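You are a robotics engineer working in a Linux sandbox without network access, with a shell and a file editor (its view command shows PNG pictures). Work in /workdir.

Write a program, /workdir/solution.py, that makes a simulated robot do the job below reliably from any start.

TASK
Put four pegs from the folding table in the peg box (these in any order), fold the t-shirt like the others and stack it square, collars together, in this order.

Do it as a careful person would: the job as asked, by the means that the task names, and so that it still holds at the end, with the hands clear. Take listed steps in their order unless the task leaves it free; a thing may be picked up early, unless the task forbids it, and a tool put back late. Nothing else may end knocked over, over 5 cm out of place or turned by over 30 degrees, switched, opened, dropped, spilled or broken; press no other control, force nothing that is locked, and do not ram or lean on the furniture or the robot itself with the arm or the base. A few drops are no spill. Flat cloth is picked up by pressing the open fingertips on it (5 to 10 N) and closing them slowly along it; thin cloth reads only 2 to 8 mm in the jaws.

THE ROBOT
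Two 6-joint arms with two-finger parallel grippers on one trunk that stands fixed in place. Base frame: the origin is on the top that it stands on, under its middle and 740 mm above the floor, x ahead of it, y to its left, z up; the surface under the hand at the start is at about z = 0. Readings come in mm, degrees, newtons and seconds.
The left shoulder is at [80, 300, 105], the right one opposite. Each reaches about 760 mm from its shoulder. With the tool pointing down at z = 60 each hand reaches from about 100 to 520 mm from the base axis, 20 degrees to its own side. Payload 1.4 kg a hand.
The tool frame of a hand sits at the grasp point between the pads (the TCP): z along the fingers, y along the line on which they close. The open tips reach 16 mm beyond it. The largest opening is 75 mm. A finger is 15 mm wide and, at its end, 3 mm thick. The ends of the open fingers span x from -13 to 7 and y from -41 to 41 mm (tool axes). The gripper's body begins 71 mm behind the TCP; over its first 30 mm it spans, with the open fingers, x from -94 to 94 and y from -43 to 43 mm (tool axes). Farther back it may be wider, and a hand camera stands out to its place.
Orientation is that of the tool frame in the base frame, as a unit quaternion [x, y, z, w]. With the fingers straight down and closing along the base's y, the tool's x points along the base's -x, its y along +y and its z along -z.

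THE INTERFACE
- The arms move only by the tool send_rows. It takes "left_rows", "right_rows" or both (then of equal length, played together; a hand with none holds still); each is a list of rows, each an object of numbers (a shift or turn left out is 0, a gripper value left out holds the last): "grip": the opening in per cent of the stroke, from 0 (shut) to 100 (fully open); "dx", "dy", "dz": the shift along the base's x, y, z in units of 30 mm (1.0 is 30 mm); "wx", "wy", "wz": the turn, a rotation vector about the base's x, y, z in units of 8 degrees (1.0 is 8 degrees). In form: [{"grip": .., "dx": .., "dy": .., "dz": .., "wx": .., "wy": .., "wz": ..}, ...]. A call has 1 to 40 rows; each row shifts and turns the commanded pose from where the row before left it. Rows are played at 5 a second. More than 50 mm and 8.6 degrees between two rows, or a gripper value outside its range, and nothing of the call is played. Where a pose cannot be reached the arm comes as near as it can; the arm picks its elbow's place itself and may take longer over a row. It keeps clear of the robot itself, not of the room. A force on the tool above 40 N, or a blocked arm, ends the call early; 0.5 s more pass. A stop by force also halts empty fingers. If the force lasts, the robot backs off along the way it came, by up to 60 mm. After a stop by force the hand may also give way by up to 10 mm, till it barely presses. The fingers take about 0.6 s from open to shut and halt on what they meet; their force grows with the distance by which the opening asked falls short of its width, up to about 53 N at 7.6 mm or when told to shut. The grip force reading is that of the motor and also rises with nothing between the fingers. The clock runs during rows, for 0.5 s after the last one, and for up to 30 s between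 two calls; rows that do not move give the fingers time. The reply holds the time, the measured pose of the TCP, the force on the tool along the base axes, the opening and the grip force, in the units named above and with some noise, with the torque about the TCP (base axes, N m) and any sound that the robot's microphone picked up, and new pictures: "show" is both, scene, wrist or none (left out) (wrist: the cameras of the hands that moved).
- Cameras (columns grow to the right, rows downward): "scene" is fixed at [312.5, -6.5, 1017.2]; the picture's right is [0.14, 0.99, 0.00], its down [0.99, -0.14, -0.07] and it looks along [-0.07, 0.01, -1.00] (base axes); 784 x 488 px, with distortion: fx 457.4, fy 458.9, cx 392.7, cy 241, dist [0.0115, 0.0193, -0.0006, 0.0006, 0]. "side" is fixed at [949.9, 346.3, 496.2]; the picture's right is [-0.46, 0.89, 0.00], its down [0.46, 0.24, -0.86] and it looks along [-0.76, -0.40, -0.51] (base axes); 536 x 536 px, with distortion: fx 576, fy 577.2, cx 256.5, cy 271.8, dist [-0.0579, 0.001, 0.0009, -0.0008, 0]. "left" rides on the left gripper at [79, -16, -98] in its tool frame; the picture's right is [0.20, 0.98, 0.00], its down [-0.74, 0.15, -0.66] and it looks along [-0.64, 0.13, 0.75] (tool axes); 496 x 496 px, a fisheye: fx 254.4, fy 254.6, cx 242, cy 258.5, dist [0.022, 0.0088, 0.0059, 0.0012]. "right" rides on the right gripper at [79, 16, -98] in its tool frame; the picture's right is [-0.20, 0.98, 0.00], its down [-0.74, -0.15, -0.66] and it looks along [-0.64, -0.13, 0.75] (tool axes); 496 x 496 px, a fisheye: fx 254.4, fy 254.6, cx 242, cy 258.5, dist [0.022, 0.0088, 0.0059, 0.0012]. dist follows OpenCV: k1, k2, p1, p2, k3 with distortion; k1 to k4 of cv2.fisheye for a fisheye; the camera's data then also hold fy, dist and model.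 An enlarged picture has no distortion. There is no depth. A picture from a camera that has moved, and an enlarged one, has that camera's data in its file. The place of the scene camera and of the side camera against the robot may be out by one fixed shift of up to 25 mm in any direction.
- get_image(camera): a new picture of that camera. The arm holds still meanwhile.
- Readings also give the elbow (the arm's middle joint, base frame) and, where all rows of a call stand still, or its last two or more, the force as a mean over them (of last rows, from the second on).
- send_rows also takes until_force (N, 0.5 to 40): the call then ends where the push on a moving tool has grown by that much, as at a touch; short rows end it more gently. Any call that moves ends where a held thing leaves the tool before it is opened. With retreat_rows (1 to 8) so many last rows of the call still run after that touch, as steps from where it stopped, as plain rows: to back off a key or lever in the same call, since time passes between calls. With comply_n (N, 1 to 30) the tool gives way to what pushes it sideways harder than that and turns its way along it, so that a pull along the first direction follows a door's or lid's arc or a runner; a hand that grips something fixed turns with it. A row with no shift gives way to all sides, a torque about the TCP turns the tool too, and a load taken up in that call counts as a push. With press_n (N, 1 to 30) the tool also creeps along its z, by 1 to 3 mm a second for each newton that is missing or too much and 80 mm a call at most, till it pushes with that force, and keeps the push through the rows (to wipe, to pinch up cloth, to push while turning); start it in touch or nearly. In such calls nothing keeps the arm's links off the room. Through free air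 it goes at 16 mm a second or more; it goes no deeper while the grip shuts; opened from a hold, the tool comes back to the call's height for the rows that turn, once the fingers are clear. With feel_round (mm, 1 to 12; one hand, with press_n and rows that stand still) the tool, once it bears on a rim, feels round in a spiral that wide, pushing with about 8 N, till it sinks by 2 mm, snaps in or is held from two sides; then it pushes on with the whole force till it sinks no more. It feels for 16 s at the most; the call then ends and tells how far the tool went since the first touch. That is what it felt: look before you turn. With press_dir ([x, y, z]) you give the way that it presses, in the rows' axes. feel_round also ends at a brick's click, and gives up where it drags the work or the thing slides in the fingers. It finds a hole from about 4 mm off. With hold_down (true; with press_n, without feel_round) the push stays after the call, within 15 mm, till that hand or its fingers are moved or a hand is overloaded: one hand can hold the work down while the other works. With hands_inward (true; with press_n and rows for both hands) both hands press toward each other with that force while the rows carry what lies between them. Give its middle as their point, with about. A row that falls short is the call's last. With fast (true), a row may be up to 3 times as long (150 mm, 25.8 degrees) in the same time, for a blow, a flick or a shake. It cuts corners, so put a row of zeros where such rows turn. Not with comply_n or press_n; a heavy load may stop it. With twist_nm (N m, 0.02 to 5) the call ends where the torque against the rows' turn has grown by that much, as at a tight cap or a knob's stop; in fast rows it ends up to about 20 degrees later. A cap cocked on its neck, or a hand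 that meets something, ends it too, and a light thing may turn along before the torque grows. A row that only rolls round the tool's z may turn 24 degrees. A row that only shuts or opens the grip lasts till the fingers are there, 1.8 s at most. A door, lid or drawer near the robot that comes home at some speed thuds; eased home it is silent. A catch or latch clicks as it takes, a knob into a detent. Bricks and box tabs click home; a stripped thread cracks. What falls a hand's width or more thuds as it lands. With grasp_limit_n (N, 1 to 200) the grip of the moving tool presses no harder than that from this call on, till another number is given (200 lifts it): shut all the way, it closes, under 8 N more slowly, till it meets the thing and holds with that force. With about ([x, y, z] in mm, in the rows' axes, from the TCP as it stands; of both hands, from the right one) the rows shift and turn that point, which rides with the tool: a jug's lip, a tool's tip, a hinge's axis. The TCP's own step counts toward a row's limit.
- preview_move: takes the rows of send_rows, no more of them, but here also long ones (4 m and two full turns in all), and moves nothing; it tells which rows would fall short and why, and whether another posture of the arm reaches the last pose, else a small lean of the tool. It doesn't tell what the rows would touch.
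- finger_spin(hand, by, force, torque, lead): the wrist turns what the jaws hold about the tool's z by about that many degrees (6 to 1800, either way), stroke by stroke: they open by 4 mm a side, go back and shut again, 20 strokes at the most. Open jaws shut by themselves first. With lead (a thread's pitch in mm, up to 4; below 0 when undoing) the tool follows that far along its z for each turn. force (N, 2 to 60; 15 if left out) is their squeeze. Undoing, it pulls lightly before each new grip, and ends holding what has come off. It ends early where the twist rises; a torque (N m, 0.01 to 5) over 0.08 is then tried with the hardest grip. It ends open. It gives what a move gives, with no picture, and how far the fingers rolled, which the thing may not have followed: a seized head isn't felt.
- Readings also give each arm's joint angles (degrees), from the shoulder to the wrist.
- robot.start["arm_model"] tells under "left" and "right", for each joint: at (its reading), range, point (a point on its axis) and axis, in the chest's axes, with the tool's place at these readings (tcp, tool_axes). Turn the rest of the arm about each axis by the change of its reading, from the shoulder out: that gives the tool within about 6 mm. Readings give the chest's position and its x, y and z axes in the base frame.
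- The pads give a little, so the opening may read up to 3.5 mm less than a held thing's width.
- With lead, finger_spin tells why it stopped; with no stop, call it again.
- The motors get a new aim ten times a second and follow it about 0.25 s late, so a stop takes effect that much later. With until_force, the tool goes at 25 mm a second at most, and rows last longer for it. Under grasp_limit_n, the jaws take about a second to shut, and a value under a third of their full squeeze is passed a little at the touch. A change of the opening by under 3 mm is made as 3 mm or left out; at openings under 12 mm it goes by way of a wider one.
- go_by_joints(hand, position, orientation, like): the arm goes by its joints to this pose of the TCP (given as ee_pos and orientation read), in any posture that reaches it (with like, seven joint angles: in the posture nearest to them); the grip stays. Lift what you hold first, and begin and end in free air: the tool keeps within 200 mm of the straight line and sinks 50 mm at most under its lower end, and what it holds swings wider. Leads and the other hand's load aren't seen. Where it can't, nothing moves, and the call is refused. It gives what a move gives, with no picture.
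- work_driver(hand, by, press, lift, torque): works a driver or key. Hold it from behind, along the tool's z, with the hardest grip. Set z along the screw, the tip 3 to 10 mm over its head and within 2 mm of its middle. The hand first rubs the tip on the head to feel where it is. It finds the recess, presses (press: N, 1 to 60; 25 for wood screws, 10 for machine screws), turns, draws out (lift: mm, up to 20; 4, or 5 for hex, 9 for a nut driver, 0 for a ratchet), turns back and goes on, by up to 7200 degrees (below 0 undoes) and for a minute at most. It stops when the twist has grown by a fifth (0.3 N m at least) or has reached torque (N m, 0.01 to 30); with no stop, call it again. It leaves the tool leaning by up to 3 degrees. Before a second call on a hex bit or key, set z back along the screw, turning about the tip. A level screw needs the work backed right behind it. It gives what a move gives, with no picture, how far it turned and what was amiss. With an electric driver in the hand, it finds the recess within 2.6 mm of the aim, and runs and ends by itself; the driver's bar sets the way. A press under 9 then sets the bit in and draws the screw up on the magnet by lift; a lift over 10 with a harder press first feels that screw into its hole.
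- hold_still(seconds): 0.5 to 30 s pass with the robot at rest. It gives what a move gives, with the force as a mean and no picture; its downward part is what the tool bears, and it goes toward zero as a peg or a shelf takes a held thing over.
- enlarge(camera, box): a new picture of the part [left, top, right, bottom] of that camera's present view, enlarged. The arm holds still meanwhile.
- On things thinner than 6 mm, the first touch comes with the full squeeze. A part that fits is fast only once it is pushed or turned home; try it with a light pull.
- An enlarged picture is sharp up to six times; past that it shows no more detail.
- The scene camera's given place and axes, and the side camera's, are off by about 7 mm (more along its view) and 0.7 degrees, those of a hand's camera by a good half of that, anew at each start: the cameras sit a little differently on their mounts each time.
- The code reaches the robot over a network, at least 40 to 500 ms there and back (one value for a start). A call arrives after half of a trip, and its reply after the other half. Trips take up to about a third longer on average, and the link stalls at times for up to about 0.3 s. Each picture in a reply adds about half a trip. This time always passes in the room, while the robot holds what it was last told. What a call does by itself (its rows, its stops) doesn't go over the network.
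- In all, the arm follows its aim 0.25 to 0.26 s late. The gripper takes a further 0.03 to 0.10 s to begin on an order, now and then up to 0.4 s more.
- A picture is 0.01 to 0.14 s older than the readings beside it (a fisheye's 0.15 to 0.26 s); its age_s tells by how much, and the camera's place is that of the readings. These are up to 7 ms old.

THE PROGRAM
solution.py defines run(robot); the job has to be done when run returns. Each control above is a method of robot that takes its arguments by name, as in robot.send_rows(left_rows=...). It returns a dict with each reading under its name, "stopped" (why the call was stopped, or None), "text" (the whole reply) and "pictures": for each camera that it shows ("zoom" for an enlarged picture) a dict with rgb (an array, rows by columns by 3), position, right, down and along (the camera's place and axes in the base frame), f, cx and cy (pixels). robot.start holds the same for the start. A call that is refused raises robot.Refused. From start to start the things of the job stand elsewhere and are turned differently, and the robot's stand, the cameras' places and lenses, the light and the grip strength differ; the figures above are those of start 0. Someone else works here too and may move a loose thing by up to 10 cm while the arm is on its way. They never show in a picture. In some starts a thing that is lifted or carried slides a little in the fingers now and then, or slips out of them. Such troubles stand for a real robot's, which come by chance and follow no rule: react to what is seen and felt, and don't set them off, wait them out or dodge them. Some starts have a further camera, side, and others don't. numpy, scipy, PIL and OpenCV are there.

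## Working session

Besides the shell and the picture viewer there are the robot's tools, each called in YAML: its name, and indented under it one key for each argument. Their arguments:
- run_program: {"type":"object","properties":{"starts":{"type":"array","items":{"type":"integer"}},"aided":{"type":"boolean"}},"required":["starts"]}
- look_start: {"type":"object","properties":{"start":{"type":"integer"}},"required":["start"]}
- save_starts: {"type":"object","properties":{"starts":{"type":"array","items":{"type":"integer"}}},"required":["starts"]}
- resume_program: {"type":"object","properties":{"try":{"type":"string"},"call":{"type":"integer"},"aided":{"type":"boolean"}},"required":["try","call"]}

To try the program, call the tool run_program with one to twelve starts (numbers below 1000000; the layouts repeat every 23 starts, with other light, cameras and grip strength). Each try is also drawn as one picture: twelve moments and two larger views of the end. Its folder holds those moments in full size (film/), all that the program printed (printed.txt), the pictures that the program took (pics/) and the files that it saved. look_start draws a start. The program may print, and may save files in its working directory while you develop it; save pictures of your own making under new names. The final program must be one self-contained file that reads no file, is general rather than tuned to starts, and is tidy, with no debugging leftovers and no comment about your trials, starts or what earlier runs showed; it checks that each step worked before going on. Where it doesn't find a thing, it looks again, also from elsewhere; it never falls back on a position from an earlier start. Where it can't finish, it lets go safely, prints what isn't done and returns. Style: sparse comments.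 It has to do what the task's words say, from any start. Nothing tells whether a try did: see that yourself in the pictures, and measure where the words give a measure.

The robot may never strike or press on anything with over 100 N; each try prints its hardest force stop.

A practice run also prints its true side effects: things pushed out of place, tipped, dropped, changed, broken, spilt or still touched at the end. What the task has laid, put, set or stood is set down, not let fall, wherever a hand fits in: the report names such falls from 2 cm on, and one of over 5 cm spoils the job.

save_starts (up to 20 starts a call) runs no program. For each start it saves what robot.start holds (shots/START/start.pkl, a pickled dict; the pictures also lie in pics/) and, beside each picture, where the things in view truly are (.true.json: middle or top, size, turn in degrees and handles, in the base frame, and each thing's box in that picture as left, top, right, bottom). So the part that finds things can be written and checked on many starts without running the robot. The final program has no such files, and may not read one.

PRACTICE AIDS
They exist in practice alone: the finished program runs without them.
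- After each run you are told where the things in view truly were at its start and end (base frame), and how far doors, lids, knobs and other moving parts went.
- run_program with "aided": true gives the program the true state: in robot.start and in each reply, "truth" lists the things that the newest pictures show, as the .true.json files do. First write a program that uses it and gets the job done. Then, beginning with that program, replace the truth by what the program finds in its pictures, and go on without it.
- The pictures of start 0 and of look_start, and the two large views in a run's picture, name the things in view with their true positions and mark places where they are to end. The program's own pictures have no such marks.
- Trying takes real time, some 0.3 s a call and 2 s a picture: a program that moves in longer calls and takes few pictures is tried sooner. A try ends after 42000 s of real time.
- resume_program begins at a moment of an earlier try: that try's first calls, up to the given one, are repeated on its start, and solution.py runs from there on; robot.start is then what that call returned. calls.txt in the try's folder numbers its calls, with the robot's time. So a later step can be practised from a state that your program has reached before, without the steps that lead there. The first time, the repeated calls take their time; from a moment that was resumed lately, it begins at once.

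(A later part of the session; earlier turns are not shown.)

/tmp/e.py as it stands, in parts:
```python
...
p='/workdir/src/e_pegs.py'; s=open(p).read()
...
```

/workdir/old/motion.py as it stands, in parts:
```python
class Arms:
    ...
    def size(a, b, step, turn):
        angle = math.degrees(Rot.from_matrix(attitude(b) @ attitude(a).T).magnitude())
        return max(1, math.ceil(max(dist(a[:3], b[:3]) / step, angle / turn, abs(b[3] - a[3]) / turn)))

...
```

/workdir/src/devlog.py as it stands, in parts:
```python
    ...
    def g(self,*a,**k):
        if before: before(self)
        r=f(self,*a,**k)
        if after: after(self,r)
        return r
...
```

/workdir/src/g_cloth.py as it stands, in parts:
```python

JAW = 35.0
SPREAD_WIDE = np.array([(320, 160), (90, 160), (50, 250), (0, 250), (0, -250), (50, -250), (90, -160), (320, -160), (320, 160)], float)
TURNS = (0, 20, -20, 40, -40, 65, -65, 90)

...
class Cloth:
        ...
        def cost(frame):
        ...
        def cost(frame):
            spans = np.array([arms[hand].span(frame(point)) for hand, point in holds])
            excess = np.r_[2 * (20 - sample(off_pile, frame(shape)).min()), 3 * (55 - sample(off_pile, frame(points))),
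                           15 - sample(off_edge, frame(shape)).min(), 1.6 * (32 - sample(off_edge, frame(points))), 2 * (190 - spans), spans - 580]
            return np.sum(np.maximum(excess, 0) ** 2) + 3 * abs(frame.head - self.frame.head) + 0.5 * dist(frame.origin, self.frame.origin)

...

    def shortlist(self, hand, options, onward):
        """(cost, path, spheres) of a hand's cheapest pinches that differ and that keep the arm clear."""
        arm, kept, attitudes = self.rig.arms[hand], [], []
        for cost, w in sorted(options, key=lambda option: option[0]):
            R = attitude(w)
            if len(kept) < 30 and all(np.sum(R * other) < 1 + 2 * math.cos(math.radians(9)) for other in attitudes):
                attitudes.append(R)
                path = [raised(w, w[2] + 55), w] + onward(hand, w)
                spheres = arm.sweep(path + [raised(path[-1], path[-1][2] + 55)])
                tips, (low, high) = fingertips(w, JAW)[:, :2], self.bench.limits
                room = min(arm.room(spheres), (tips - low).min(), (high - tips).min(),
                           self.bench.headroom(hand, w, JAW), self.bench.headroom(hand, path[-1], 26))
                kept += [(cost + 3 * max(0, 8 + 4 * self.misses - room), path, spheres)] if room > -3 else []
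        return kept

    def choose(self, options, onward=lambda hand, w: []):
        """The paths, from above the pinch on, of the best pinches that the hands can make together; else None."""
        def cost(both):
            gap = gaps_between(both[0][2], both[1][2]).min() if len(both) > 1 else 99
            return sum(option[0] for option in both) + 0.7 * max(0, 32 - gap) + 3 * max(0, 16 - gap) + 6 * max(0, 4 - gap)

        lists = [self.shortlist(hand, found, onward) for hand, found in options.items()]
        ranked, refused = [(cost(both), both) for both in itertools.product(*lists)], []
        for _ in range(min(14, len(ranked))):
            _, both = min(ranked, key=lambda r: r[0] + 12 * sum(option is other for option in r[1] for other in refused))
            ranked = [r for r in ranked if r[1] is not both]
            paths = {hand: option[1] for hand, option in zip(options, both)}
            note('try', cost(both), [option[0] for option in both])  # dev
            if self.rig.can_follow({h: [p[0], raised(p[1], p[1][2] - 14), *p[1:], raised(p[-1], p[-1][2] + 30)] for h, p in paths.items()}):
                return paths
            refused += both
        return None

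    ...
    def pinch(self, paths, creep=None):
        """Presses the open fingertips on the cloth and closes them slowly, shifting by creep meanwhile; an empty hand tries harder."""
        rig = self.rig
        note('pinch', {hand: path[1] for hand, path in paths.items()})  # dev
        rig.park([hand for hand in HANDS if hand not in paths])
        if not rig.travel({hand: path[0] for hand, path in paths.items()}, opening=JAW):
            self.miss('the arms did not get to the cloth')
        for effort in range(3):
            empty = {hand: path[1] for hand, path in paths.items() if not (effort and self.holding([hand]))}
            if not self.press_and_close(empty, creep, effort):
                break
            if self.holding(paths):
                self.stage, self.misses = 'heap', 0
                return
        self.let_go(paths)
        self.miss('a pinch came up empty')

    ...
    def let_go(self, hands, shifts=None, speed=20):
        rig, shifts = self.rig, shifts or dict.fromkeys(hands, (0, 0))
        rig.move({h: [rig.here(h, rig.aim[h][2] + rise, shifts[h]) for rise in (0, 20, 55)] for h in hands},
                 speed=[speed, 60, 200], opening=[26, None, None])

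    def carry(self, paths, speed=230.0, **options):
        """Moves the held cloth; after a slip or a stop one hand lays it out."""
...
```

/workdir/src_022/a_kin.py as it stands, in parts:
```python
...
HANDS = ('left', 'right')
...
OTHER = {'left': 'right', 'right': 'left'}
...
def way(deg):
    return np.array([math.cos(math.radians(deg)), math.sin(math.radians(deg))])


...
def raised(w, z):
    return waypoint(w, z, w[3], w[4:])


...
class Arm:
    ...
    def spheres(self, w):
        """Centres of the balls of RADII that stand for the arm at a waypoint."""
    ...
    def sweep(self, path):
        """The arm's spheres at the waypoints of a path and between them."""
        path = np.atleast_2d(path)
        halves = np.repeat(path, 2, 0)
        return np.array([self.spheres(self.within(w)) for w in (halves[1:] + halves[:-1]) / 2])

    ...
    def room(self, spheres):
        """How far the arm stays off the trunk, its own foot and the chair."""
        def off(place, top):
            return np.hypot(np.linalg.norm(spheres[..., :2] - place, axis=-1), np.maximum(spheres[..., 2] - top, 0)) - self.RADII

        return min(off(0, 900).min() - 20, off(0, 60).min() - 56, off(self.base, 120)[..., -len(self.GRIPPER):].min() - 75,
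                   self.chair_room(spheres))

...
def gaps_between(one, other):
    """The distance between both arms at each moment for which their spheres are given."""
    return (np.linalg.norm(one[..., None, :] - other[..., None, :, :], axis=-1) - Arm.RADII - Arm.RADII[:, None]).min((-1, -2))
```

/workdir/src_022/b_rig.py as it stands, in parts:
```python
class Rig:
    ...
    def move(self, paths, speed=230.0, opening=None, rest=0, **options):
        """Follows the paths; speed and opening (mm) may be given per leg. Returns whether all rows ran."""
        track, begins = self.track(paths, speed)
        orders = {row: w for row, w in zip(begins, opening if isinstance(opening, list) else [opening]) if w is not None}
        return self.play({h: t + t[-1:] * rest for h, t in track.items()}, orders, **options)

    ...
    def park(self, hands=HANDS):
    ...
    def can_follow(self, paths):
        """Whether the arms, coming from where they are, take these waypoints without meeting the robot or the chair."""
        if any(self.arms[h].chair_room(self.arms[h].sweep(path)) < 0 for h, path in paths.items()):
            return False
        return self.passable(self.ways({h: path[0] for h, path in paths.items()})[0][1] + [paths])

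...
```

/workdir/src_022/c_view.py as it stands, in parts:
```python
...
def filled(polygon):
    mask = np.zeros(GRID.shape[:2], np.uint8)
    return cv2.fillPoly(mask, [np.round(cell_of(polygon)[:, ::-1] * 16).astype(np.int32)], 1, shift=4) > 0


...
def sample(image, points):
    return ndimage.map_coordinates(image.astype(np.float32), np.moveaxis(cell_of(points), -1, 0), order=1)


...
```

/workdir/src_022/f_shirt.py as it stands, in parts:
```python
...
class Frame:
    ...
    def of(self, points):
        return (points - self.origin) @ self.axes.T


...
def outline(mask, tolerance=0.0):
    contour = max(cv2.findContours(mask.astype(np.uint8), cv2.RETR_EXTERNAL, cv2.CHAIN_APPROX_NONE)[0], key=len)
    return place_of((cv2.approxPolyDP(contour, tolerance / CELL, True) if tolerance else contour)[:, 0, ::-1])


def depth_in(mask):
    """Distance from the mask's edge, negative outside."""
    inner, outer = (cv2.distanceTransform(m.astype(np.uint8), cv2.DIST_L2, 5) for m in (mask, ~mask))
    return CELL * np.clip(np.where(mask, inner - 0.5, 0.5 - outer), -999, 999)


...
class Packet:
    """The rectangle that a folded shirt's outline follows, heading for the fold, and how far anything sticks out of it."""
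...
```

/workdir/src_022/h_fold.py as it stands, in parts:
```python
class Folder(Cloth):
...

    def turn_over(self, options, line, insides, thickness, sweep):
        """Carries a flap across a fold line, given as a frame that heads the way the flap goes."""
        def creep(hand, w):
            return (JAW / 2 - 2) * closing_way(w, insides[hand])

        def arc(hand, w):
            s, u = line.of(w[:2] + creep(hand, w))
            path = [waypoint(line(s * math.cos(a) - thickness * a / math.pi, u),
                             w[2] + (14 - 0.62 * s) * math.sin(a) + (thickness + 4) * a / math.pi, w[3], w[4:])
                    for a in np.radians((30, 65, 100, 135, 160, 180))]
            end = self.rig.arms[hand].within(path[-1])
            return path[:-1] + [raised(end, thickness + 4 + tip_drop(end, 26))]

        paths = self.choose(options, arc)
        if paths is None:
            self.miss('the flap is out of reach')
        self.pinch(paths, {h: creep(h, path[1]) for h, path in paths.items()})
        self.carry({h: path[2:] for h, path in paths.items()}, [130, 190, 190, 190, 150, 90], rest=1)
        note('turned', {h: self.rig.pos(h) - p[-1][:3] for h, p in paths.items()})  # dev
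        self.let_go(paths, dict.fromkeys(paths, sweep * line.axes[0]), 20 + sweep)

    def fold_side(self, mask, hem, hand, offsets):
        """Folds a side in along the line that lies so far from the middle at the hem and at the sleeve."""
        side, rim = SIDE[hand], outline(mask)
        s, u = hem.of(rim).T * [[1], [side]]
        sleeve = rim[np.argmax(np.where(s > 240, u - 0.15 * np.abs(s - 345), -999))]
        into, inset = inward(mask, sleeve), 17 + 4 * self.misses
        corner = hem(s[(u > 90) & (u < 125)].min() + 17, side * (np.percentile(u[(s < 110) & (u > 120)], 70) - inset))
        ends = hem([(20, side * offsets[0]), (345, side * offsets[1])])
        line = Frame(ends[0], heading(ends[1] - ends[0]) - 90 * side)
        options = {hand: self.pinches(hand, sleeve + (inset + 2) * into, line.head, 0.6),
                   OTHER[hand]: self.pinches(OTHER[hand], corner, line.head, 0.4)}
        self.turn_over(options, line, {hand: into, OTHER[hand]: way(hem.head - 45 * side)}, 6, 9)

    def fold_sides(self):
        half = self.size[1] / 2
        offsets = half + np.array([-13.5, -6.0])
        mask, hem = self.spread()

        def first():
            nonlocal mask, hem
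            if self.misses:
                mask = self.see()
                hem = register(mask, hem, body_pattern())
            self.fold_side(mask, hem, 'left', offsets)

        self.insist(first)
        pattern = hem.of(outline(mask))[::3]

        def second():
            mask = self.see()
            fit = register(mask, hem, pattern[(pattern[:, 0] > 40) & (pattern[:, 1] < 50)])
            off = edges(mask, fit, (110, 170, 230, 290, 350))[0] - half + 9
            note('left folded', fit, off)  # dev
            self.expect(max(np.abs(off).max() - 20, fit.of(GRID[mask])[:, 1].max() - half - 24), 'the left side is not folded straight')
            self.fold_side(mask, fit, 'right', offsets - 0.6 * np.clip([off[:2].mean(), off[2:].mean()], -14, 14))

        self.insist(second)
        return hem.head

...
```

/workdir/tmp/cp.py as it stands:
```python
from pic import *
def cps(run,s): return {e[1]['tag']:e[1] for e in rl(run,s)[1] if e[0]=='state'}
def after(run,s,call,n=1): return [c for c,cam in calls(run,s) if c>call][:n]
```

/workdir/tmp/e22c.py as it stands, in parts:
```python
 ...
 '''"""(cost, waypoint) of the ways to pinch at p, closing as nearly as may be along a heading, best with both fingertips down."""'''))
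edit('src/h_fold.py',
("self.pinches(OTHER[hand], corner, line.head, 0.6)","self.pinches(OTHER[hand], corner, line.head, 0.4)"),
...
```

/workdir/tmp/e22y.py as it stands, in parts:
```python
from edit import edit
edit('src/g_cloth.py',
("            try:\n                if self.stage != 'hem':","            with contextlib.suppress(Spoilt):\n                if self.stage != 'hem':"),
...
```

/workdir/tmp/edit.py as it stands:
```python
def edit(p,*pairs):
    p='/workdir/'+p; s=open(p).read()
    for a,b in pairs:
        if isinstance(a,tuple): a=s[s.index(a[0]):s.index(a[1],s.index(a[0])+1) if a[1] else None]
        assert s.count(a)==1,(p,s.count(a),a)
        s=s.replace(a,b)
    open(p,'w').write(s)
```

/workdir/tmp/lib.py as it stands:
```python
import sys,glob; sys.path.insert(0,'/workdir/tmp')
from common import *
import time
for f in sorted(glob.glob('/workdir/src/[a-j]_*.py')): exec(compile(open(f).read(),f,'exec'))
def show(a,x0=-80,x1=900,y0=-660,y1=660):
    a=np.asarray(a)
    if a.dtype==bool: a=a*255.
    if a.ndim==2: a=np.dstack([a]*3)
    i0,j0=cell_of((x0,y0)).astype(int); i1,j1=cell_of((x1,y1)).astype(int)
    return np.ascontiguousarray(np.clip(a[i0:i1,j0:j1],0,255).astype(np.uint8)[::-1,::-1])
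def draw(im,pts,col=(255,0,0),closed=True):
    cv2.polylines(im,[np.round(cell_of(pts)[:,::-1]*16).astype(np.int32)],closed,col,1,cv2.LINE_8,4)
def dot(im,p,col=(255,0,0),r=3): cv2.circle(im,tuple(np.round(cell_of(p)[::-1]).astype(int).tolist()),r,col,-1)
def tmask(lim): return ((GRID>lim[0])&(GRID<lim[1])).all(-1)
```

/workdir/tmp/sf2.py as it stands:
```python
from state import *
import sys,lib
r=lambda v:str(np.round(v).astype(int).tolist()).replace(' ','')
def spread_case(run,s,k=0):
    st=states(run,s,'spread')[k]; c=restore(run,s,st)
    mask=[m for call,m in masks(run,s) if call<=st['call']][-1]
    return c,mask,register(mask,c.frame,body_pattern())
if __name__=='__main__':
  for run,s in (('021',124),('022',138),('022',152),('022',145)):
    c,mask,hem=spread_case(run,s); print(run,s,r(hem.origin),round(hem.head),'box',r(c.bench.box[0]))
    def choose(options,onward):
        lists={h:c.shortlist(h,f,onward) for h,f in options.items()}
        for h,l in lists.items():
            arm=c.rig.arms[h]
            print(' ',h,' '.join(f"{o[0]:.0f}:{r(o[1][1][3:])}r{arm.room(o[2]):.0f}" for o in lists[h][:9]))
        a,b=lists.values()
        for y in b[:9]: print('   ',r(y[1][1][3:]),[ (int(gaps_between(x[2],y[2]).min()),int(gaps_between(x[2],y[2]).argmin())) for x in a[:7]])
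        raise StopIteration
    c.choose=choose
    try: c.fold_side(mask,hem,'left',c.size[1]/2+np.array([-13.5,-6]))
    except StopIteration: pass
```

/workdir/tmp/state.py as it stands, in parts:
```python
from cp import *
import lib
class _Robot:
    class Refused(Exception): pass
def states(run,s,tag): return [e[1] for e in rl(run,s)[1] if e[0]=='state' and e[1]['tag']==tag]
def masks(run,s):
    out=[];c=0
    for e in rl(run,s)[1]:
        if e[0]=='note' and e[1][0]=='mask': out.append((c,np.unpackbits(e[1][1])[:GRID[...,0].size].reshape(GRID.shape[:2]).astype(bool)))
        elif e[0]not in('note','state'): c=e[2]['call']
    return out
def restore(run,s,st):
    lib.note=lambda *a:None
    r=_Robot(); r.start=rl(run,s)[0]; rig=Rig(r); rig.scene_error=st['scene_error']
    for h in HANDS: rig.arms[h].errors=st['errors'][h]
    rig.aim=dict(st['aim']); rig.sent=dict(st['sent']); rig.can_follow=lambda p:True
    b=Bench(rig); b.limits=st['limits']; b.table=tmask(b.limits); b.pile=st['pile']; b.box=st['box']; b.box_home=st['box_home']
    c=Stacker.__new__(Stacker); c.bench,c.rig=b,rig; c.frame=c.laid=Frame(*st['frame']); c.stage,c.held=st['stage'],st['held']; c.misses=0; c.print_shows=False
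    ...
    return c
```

View /workdir/tmp/a.png

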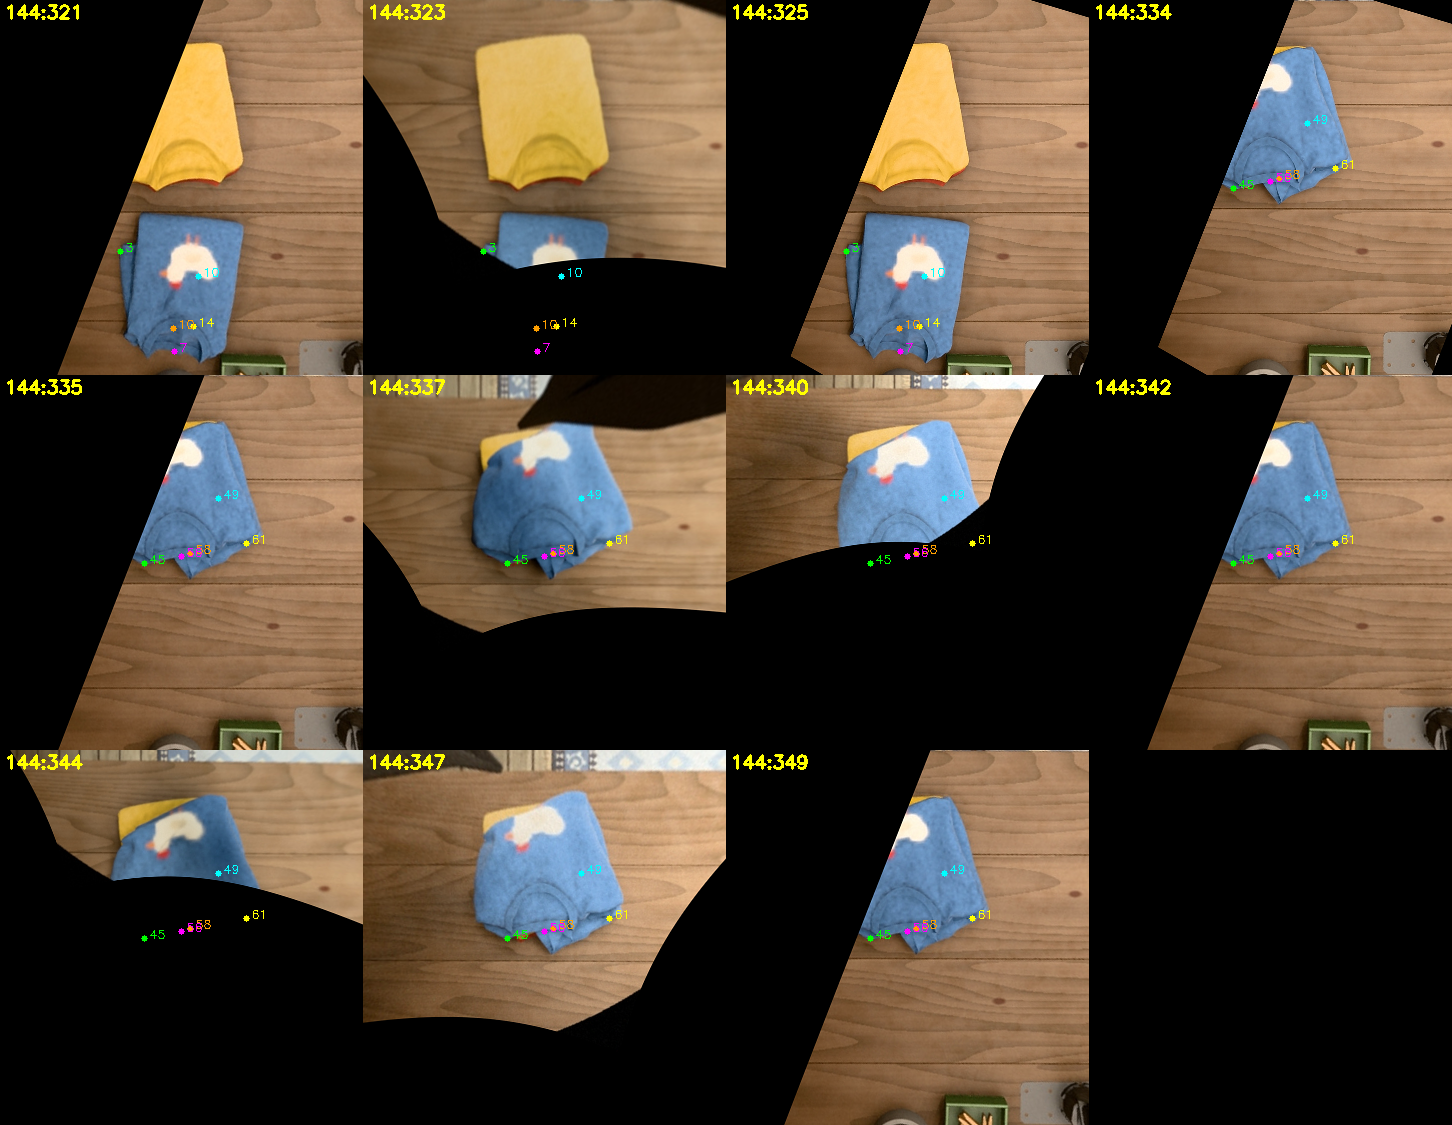

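```bash
cd /workdir && cat > tmp/v23d.py <<'E'
from state import *
import glob,re,lib
lib.note=lambda *a:None
def notch(mask,P):
    hull=filled(cv2.convexHull(outline(mask).astype(np.float32))[:,0].astype(float)); rim=outline(mask); s,u=P.frame.of(rim).T
    return sample(depth_in(hull),rim[s>-P.size[0]/2+45]).max()
for f in sorted(glob.glob('runs/0[12][189012]_*/log.pkl')):
    run,s=re.findall(r'(\d+)_start(\d+)',f)[0]; s=int(s)
    if int(run)<18: continue
    try: M=masks(run,s)
    except Exception as e: continue
    out=[]
    for tag in('packet','stacked'):
        for st in states(run,s,tag):
            ms=[m for c,m in M if c<=st['call']]
            pk=[e[1] for e in rl(run,s)[1] if e[0]=='note' and e[1][0]=='packet']
            if not ms: continue
            m=ms[-1]; P=Packet(m,st['frame'][1] if tag=='packet' else 5); sx,u=P.frame.of(outline(m)).T; near=sx>sx.max()-40
            out.append(f"{tag[0]} {P.size.round().astype(int).tolist()} b{P.bulge:.0f} f{P.fill:.2f} n{notch(m,P):.0f} out{max(u.max()-u[near].max(),u[near].min()-u.min()):.0f}")
    if out: print(run,s,' | '.join(out))
E
python3 tmp/v23d.py; for f in runs/0{19,21,22}_*/log.txt; do grep -v 'preview_move\|# shirt' $f | grep -B1 '^wall' | grep -v '^--' | paste - - | awk -v n=${f:5:14} '{m=($0~/out of reach/)?"CUT":""; match($0,/[lr]\[[^]]*\]/); p=substr($0,RSTART,RLENGTH); match($0,/wall.*/); w=substr($0,RSTART); split(w,a,/[][, ]+/); if (a[5]>9) print n,p,w,m}'; done
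```

```text
018 70 p [238, 194] b5 f0.93 n3 out2
018 73 p [240, 191] b5 f0.95 n7 out3 | s [234, 205] b10 f0.93 n7 out16
018 77 p [232, 178] b7 f0.94 n5 out3 | s [224, 198] b19 f0.80 n72 out8
018 82 p [230, 200] b4 f0.93 n7 out5
018 88 p [220, 175] b8 f0.95 n3 out3 | s [215, 185] b15 f0.83 n80 out14
019 100 p [229, 191] b7 f0.95 n5 out7 | s [203, 188] b10 f0.95 n8 out13
019 105 p [233, 199] b5 f0.92 n7 out4 | s [214, 200] b4 f0.94 n7 out10
019 106 p [232, 196] b4 f0.94 n5 out1
019 110 p [228, 196] b7 f0.95 n3 out2 | s [223, 206] b8 f0.94 n7 out15
019 112 p [223, 198] b4 f0.93 n5 out0 | s [234, 196] b5 f0.94 n7 out6
019 113 p [224, 211] b5 f0.93 n9 out2 | s [231, 211] b2 f0.93 n7 out7
019 92 p [246, 196] b5 f0.90 n15 out5 | s [243, 196] b7 f0.94 n5 out8
019 93 p [248, 202] b9 f0.92 n7 out2 | s [211, 204] b10 f0.94 n12 out8
019 95 p [228, 187] b6 f0.96 n5 out4 | s [222, 194] b7 f0.93 n7 out14
019 96 p [224, 180] b2 f0.94 n5 out0 | s [214, 177] b5 f0.94 n8 out9
019 98 p [202, 177] b4 f0.92 n5 out0
019 99 p [233, 183] b5 f0.95 n7 out2 | s [219, 186] b6 f0.96 n5 out11
021 117 p [228, 201] b2 f0.93 n7 out3 | s [231, 206] b8 f0.90 n7 out18
021 124 p [226, 205] b4 f0.91 n7 out6 | s [228, 213] b4 f0.91 n6 out16
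021 125 p [217, 183] b6 f0.93 n5 out0 | s [221, 197] b14 f0.87 n58 out26
021 127 p [235, 182] b7 f0.91 n7 out2 | s [235, 199] b4 f0.92 n5 out15
021 130 p [228, 185] b5 f0.95 n3 out1 | s [225, 193] b5 f0.93 n7 out17
021 131 p [196, 176] b9 f0.97 n5 out2 | s [224, 187] b2 f0.93 n7 out10
021 132 p [230, 200] b6 f0.93 n5 out3 | s [228, 208] b5 f0.90 n7 out11
021 134 p [213, 191] b4 f0.95 n7 out1 | s [217, 199] b4 f0.91 n23 out22
021 135 p [235, 194] b7 f0.95 n3 out3 | s [196, 218] b7 f0.91 n13 out15
021 137 p [229, 180] b7 f0.93 n6 out2 | s [222, 186] b6 f0.92 n5 out12
022 139 p [234, 179] b6 f0.95 n5 out0 | s [237, 183] b3 f0.94 n7 out8
022 142 p [203, 166] b-1 f0.93 n3 out3 | s [220, 164] b4 f0.96 n5 out7
022 144 p [226, 183] b6 f0.90 n17 out24
022 145 p [230, 169] b4 f0.91 n3 out5 | s [245, 174] b4 f0.94 n5 out14
022 149 p [225, 167] b5 f0.93 n5 out1 | s [215, 170] b10 f0.94 n9 out17
022 151 p [202, 168] b2 f0.94 n5 out1 | s [218, 173] b5 f0.94 n7 out7
022 152 p [233, 195] b4 f0.90 n7 out7 | s [234, 201] b2 f0.90 n7 out17
022 156 p [250, 178] b5 f0.95 n3 out3 | s [264, 189] b4 f0.94 n5 out16
019_start105/l r[489, -431, 51] wall 0 [-3.6, 6.4, 10.6] 
019_start105/l r[24, -165, 57] wall 0 [-7.0, 4.6, 16.6] CUT
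019_start105/l r[33, -172, 63] wall 10 [2.1, 7.7, 23.0] CUT
019_start105/l r[33, -161, 56] wall -10 [1.7, -1.4, 15.5] 
019_start105/l r[31, -81, 57] wall 0 [0.3, -3.0, 16.9] 
019_start105/l r[31, -70, 69] wall 10 [0.1, -2.4, 29.1] CUT
019_start93/lo r[466, -250, 49] wall 0 [-1.3, 3.2, 9.2] 
019_start93/lo r[473, -254, 50] wall 10 [-3.5, 3.0, 9.6] 
019_start93/lo r[455, -247, 56] wall -10 [-3.2, 2.0, 15.9] 
019_start95/lo r[490, -339, 51] wall 0 [-0.4, -1.6, 10.9] 
021_start120/l r[28, -85, 59] wall 0 [-2.9, -7.2, 17.1] 
021_start120/l r[30, -91, 73] wall 10 [-1.2, -23.4, 31.7] CUT
021_start120/l r[27, -77, 61] wall -10 [-4.2, 11.1, 19.7] CUT
021_start124/l r[462, -97, 51] wall 0 [-3.1, 5.4, 10.7] 
021_start124/l r[38, -153, 56] wall 0 [0.9, 2.6, 16.1] 
021_start127/l r[29, -169, 70] wall 0 [-1.5, 1.2, 29.9] CUT
021_start127/l r[29, -169, 70] wall 10 [-1.6, 11.1, 29.9] CUT
021_start127/l r[30, -159, 56] wall -10 [-1.2, 1.3, 15.8] 
021_start127/l r[32, -78, 59] wall 0 [1.0, 0.3, 17.8] 
022_start139/l r[94, -104, 56] wall 0 [-4.7, 1.1, 15.7] 
022_start141/l r[493, -342, 50] wall 0 [-2.3, -2.9, 9.9] 
022_start151/l r[498, -435, 50] wall 0 [3.4, 2.3, 9.6] 
022_start151/l r[29, -165, 56] wall 0 [-2.1, 5.3, 15.9] CUT
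022_start151/l r[31, -173, 63] wall 10 [0.4, 6.6, 22.8] CUT
022_start151/l r[31, -170, 58] wall 0 [0.2, -0.3, 17.1] CUT
022_start151/l r[32, -175, 67] wall 10 [0.6, 5.1, 26.2] CUT
022_start152/l r[475, -123, 49] wall 0 [-2.2, 0.7, 9.1] 
022_start152/l r[28, -167, 57] wall 0 [-3.2, 3.1, 16.9] 
022_start152/l r[25, -168, 57] wall 10 [-6.1, 12.1, 17.4] CUT
022_start152/l r[29, -170, 55] wall -10 [-2.2, -10.0, 15.3] 
022_start159/l r[491, -323, 50] wall 0 [0.6, 0.2, 10.3] 
```

```bash
cd /workdir && cat > tmp/e23a.py <<'E'
from edit import edit
edit('src/g_cloth.py',
("    def shortlist(self, hand, options, onward):\n        \"\"\"(cost, path, spheres) of a hand's cheapest pinches that differ and that keep the arm clear.\"\"\"",
 "    def shortlist(self, hand, options, onward, lead):\n        \"\"\"(cost, path, spheres) of a hand's cheapest pinches that differ and that keep the arm clear.\"\"\""),
("                kept += [(cost + 3 * max(0, 8 + 4 * self.misses - room), path, spheres)] if room > -3 else []",
 "                spheres[:2 * lead] = spheres[2 * lead]\n                kept += [(cost + 3 * max(0, 8 + 4 * self.misses - room), path, spheres)] if room > -3 else []"),
(("    def choose(self, options","        def cost(both):"),
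'''    def choose(self, options, onward=lambda hand, w: [], early=None):
        """The paths, from above the pinch on, of the best pinches that the hands can make together; else None.
        An early hand goes first, and waits for the other at its waypoint WAIT."""
'''),
("        lists = [self.shortlist(hand, found, onward) for hand, found in options.items()]\n",
'''        def possible(paths):
            courses = {h: [p[0], raised(p[1], p[1][2] - 14), *p[1:], raised(p[-1], p[-1][2] + 30)] for h, p in paths.items()}
            if early:
                alone = courses[early][:WAIT + 2]
                courses[early][:WAIT + 2] = alone[-1:] * len(alone)
                return self.rig.can_follow({early: alone}) and self.rig.can_follow(courses)
            return self.rig.can_follow(courses)

        self.rig.park([hand for hand in HANDS if early or hand not in options])
        lists = [self.shortlist(hand, found, onward, WAIT * (hand == early)) for hand, found in options.items()]
'''),
("            if self.rig.can_follow({h: [p[0], raised(p[1], p[1][2] - 14), *p[1:], raised(p[-1], p[-1][2] + 30)] for h, p in paths.items()}):\n","            if possible(paths):\n"),
("        rig.park([hand for hand in HANDS if hand not in paths])\n",""),
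("JAW = 35.0\n","JAW = 35.0\nWAIT = 3\n"),
)
edit('src/h_fold.py',
("    def turn_over(self, options, line, insides, thickness, sweep):","    def turn_over(self, options, line, insides, thickness, sweep, early=None):"),
("        paths = self.choose(options, arc)\n","        paths = self.choose(options, arc, early)\n"),
("        self.pinch(paths, {h: creep(h, path[1]) for h, path in paths.items()})\n",
'''        creeps = {h: creep(h, path[1]) for h, path in paths.items()}
        if early:
            self.pinch_in_turn(paths, creeps, early)
            paths[early][2] = paths[early][WAIT]
        else:
            self.pinch(paths, creeps)
'''),
("    def turn_over(self",
'''    def pinch_in_turn(self, paths, creeps, early):
        """The hand that reaches across takes its corner and lifts it inward, which makes room for the other arm."""
        path, late = paths[early], OTHER[early]
        self.pinch({early: path}, creeps)
        self.carry({early: path[2:WAIT + 1]}, 150)
        try:
            self.pinch({late: paths[late]}, creeps)
        except Missed:
            self.rig.park([late])
            self.rig.move({early: [path[2], raised(path[1], path[1][2] + 4)]}, 130)
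            self.let_go([early])
            raise

    def turn_over(self'''),
("OTHER[hand]: way(hem.head - 45 * side)}, 6, 9)","OTHER[hand]: way(hem.head - 45 * side)}, 6, 9, OTHER[hand])"),
("half + np.array([-13.5, -6.0])","half + np.array([-12.5, -3.0])"),
("[0] - half + 9","[0] - half + 7"),
)
E
cat tmp/edit.py; python3 tmp/e23a.py; cat > tmp/sf3.py <<'E'
from sf2 import *
import glob,re
for f in sorted(glob.glob('runs/02[12]_*/log.pkl')):
  run,s=re.findall(r'(\d+)_start(\d+)',f)[0]; s=int(s)
  if not states(run,s,'spread'): continue
  c,mask,hem=spread_case(run,s); c.rig.park=lambda *a:None; out=[]
  for hand in HANDS:
    def pit(paths,creeps,early):
        sp={h:c.rig.arms[h].sweep(p+[raised(p[-1],p[-1][2]+55)]) for h,p in paths.items()}; sp[early][:6]=sp[early][6]; g=gaps_between(*sp.values())
        out.append(f"N{r(paths[OTHER[early]][1][3:])} C{r(paths[early][1][3:])} room {c.rig.arms[early].room(c.rig.arms[early].sweep(paths[early])):.0f} gap {r(g[[0,2,6,10,14,16]])}"); raise StopIteration
    c.pinch_in_turn=pit
    try: c.fold_side(mask,hem,hand,c.size[1]/2+np.array([-12.5,-3]))
    except StopIteration: pass
  print(s,r(hem.origin),round(hem.head),' | '.join(out),flush=True)
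E
python3 tmp/sf3.py
```

```text
def edit(p,*pairs):
    p='/workdir/'+p; s=open(p).read()
    for a,b in pairs:
        if isinstance(a,tuple): a=s[s.index(a[0]):s.index(a[1],s.index(a[0])+1) if a[1] else None]
        assert s.count(a)==1,(p,s.count(a),a)
        s=s.replace(a,b)
    open(p,'w').write(s)
117 [151,-1] 0 N[2,0,0] C[182,12,0] room 16 gap [44,44,37,60,66,67] | N[-1,0,0] C[-181,0,0] room 37 gap [53,54,32,37,36,26]
120 [117,1] -1 N[1,0,0] C[181,0,0] room 23 gap [43,43,26,38,39,29] | N[-2,0,0] C[-2,12,0] room 11 gap [44,45,22,26,30,15]
124 [140,-1] 0 N[2,0,0] C[182,0,0] room 29 gap [44,45,27,43,43,31] | N[-2,0,0] C[-182,0,0] room 32 gap [45,48,28,50,55,50]
125 [150,15] -6 N[-5,0,0] C[175,12,-1] room 15 gap [34,37,23,40,44,49] | N[-8,0,0] C[-188,0,0] room 36 gap [70,73,59,78,85,72]
127 [128,3] -6 N[-4,0,0] C[176,0,0] room 25 gap [44,44,20,36,37,34] | N[-8,0,0] C[-188,-24,3] room 48 gap [48,46,21,31,45,42]
130 [140,9] -2 N[0,0,0] C[180,0,0] room 30 gap [41,42,22,36,38,28] | N[-3,0,0] C[-183,0,0] room 34 gap [58,64,45,60,66,50]
131 [144,-3] 2 N[4,0,0] C[184,0,0] room 37 gap [50,50,30,40,46,27] | N[0,6,0] C[-180,0,0] room 23 gap [47,46,33,43,44,50]
132 [139,9] -3 N[-2,0,0] C[178,0,0] room 25 gap [40,40,25,32,31,34] | N[-5,0,0] C[-185,0,0] room 24 gap [51,51,36,48,49,41]
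134 [122,-5] -5 N[-3,0,0] C[177,0,0] room 14 gap [55,55,32,42,41,30] | N[-6,0,0] C[-186,0,0] room 17 gap [57,57,48,72,75,77]
135 [126,-3] -1 N[1,0,0] C[181,0,0] room 22 gap [51,50,34,53,57,52] | N[-2,0,0] C[-182,0,0] room 22 gap [51,50,39,59,61,60]
137 [139,8] 0 N[2,0,0] C[182,0,0] room 26 gap [42,43,27,38,39,38] | N[-2,0,0] C[-182,0,0] room 21 gap [62,62,45,53,52,41]
138 [140,-10] -5 N[-3,0,0] C[177,0,0] room 18 gap [55,54,30,41,44,32] | N[-6,0,0] C[-186,0,0] room 20 gap [49,50,39,49,51,51]
139 [149,-3] 1 N[3,0,0] C[183,0,0] room 21 gap [52,53,40,50,50,52] | N[-1,0,0] C[-181,0,0] room 27 gap [51,51,31,43,42,33]
141 [132,17] -7 N[-5,0,0] C[175,0,0] room 21 gap [29,30,17,20,23,32] | N[-8,0,0] C[12,12,2] room 16 gap [57,57,39,42,45,30]
142 [131,2] 0 N[2,0,0] C[182,0,0] room 25 gap [46,46,28,45,47,36] | N[-2,0,0] C[-182,0,0] room 21 gap [58,58,37,57,60,51]
144 [110,5] -10 N[-9,24,-4] C[-9,0,0] room 36 gap [30,42,26,25,28,28] | N[-12,0,0] C[-192,-12,2] room 31 gap [59,60,42,57,59,43]
145 [126,0] -6 N[-4,0,0] C[176,0,0] room 15 gap [50,50,27,37,37,30] | N[-8,0,0] C[-188,-12,2] room 33 gap [46,47,26,48,61,52]
146 [121,3] -4 N[-2,0,0] C[178,0,0] room 19 gap [33,33,17,35,38,31] | N[-5,0,0] C[-185,0,0] room 12 gap [63,63,54,77,79,74]
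149 [124,-5] 5 N[6,0,0] C[186,0,0] room 36 gap [41,41,31,60,69,52] | N[3,0,0] C[-177,0,0] room 35 gap [33,35,20,42,48,33]
151 [138,11] -7 N[-5,0,0] C[175,0,0] room 23 gap [35,35,15,25,24,22] | N[-8,0,0] C[-188,-12,2] room 37 gap [52,53,34,39,44,29]
152 [148,-2] 0 N[1,0,0] C[181,12,0] room 15 gap [42,43,35,55,60,64] | N[-2,0,0] C[-182,12,0] room 29 gap [45,45,36,59,65,59]
156 [130,12] 0 N[2,0,0] C[182,0,0] room 28 gap [38,41,27,43,44,45] | N[-2,6,0] C[-182,0,0] room 31 gap [53,52,38,55,61,45]
159 [171,-3] -7 N[-6,6,-1] C[174,12,-1] room 21 gap [46,45,26,33,35,36] | N[-9,0,0] C[-169,0,0] room 31 gap [47,48,32,43,45,37]
```

```bash
cd /workdir; ls; wc -l src/*.py; cat build.sh
```

```text
__pycache__
build.sh
old
pics
runs
shots
sim
solution.py
src
src_009
src_010
src_011
src_015
src_016
src_017
src_018
src_019
src_021
src_022
start0
tmp
   262 src/a_kin.py
   212 src/b_rig.py
   225 src/c_view.py
   152 src/d_things.py
    76 src/devlog.py
   316 src/e_pegs.py
    37 src/exp10.py
    23 src/exp11.py
    12 src/exp12.py
    21 src/exp13.py
    17 src/exp14.py
    14 src/exp5.py
    51 src/exp6.py
    62 src/exp7.py
    59 src/exp8.py
    33 src/exp9.py
   134 src/f_shirt.py
   369 src/g_cloth.py
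   135 src/h_fold.py
   241 src/i_pile.py
   143 src/j_stack.py
    27 src/z_run.py
  2621 total
#!/bin/bash
# usage: build.sh expN  |  build.sh final
cd /workdir
if [ "$1" = final ]; then cat src/[a-j]_*.py src/z_run.py | grep -v '# dev$' > solution.py
else cat src/[a-j]_*.py src/z_run.py src/devlog.py src/$1.py > solution.py; fi
python3 -m py_compile solution.py && wc -l solution.py
```

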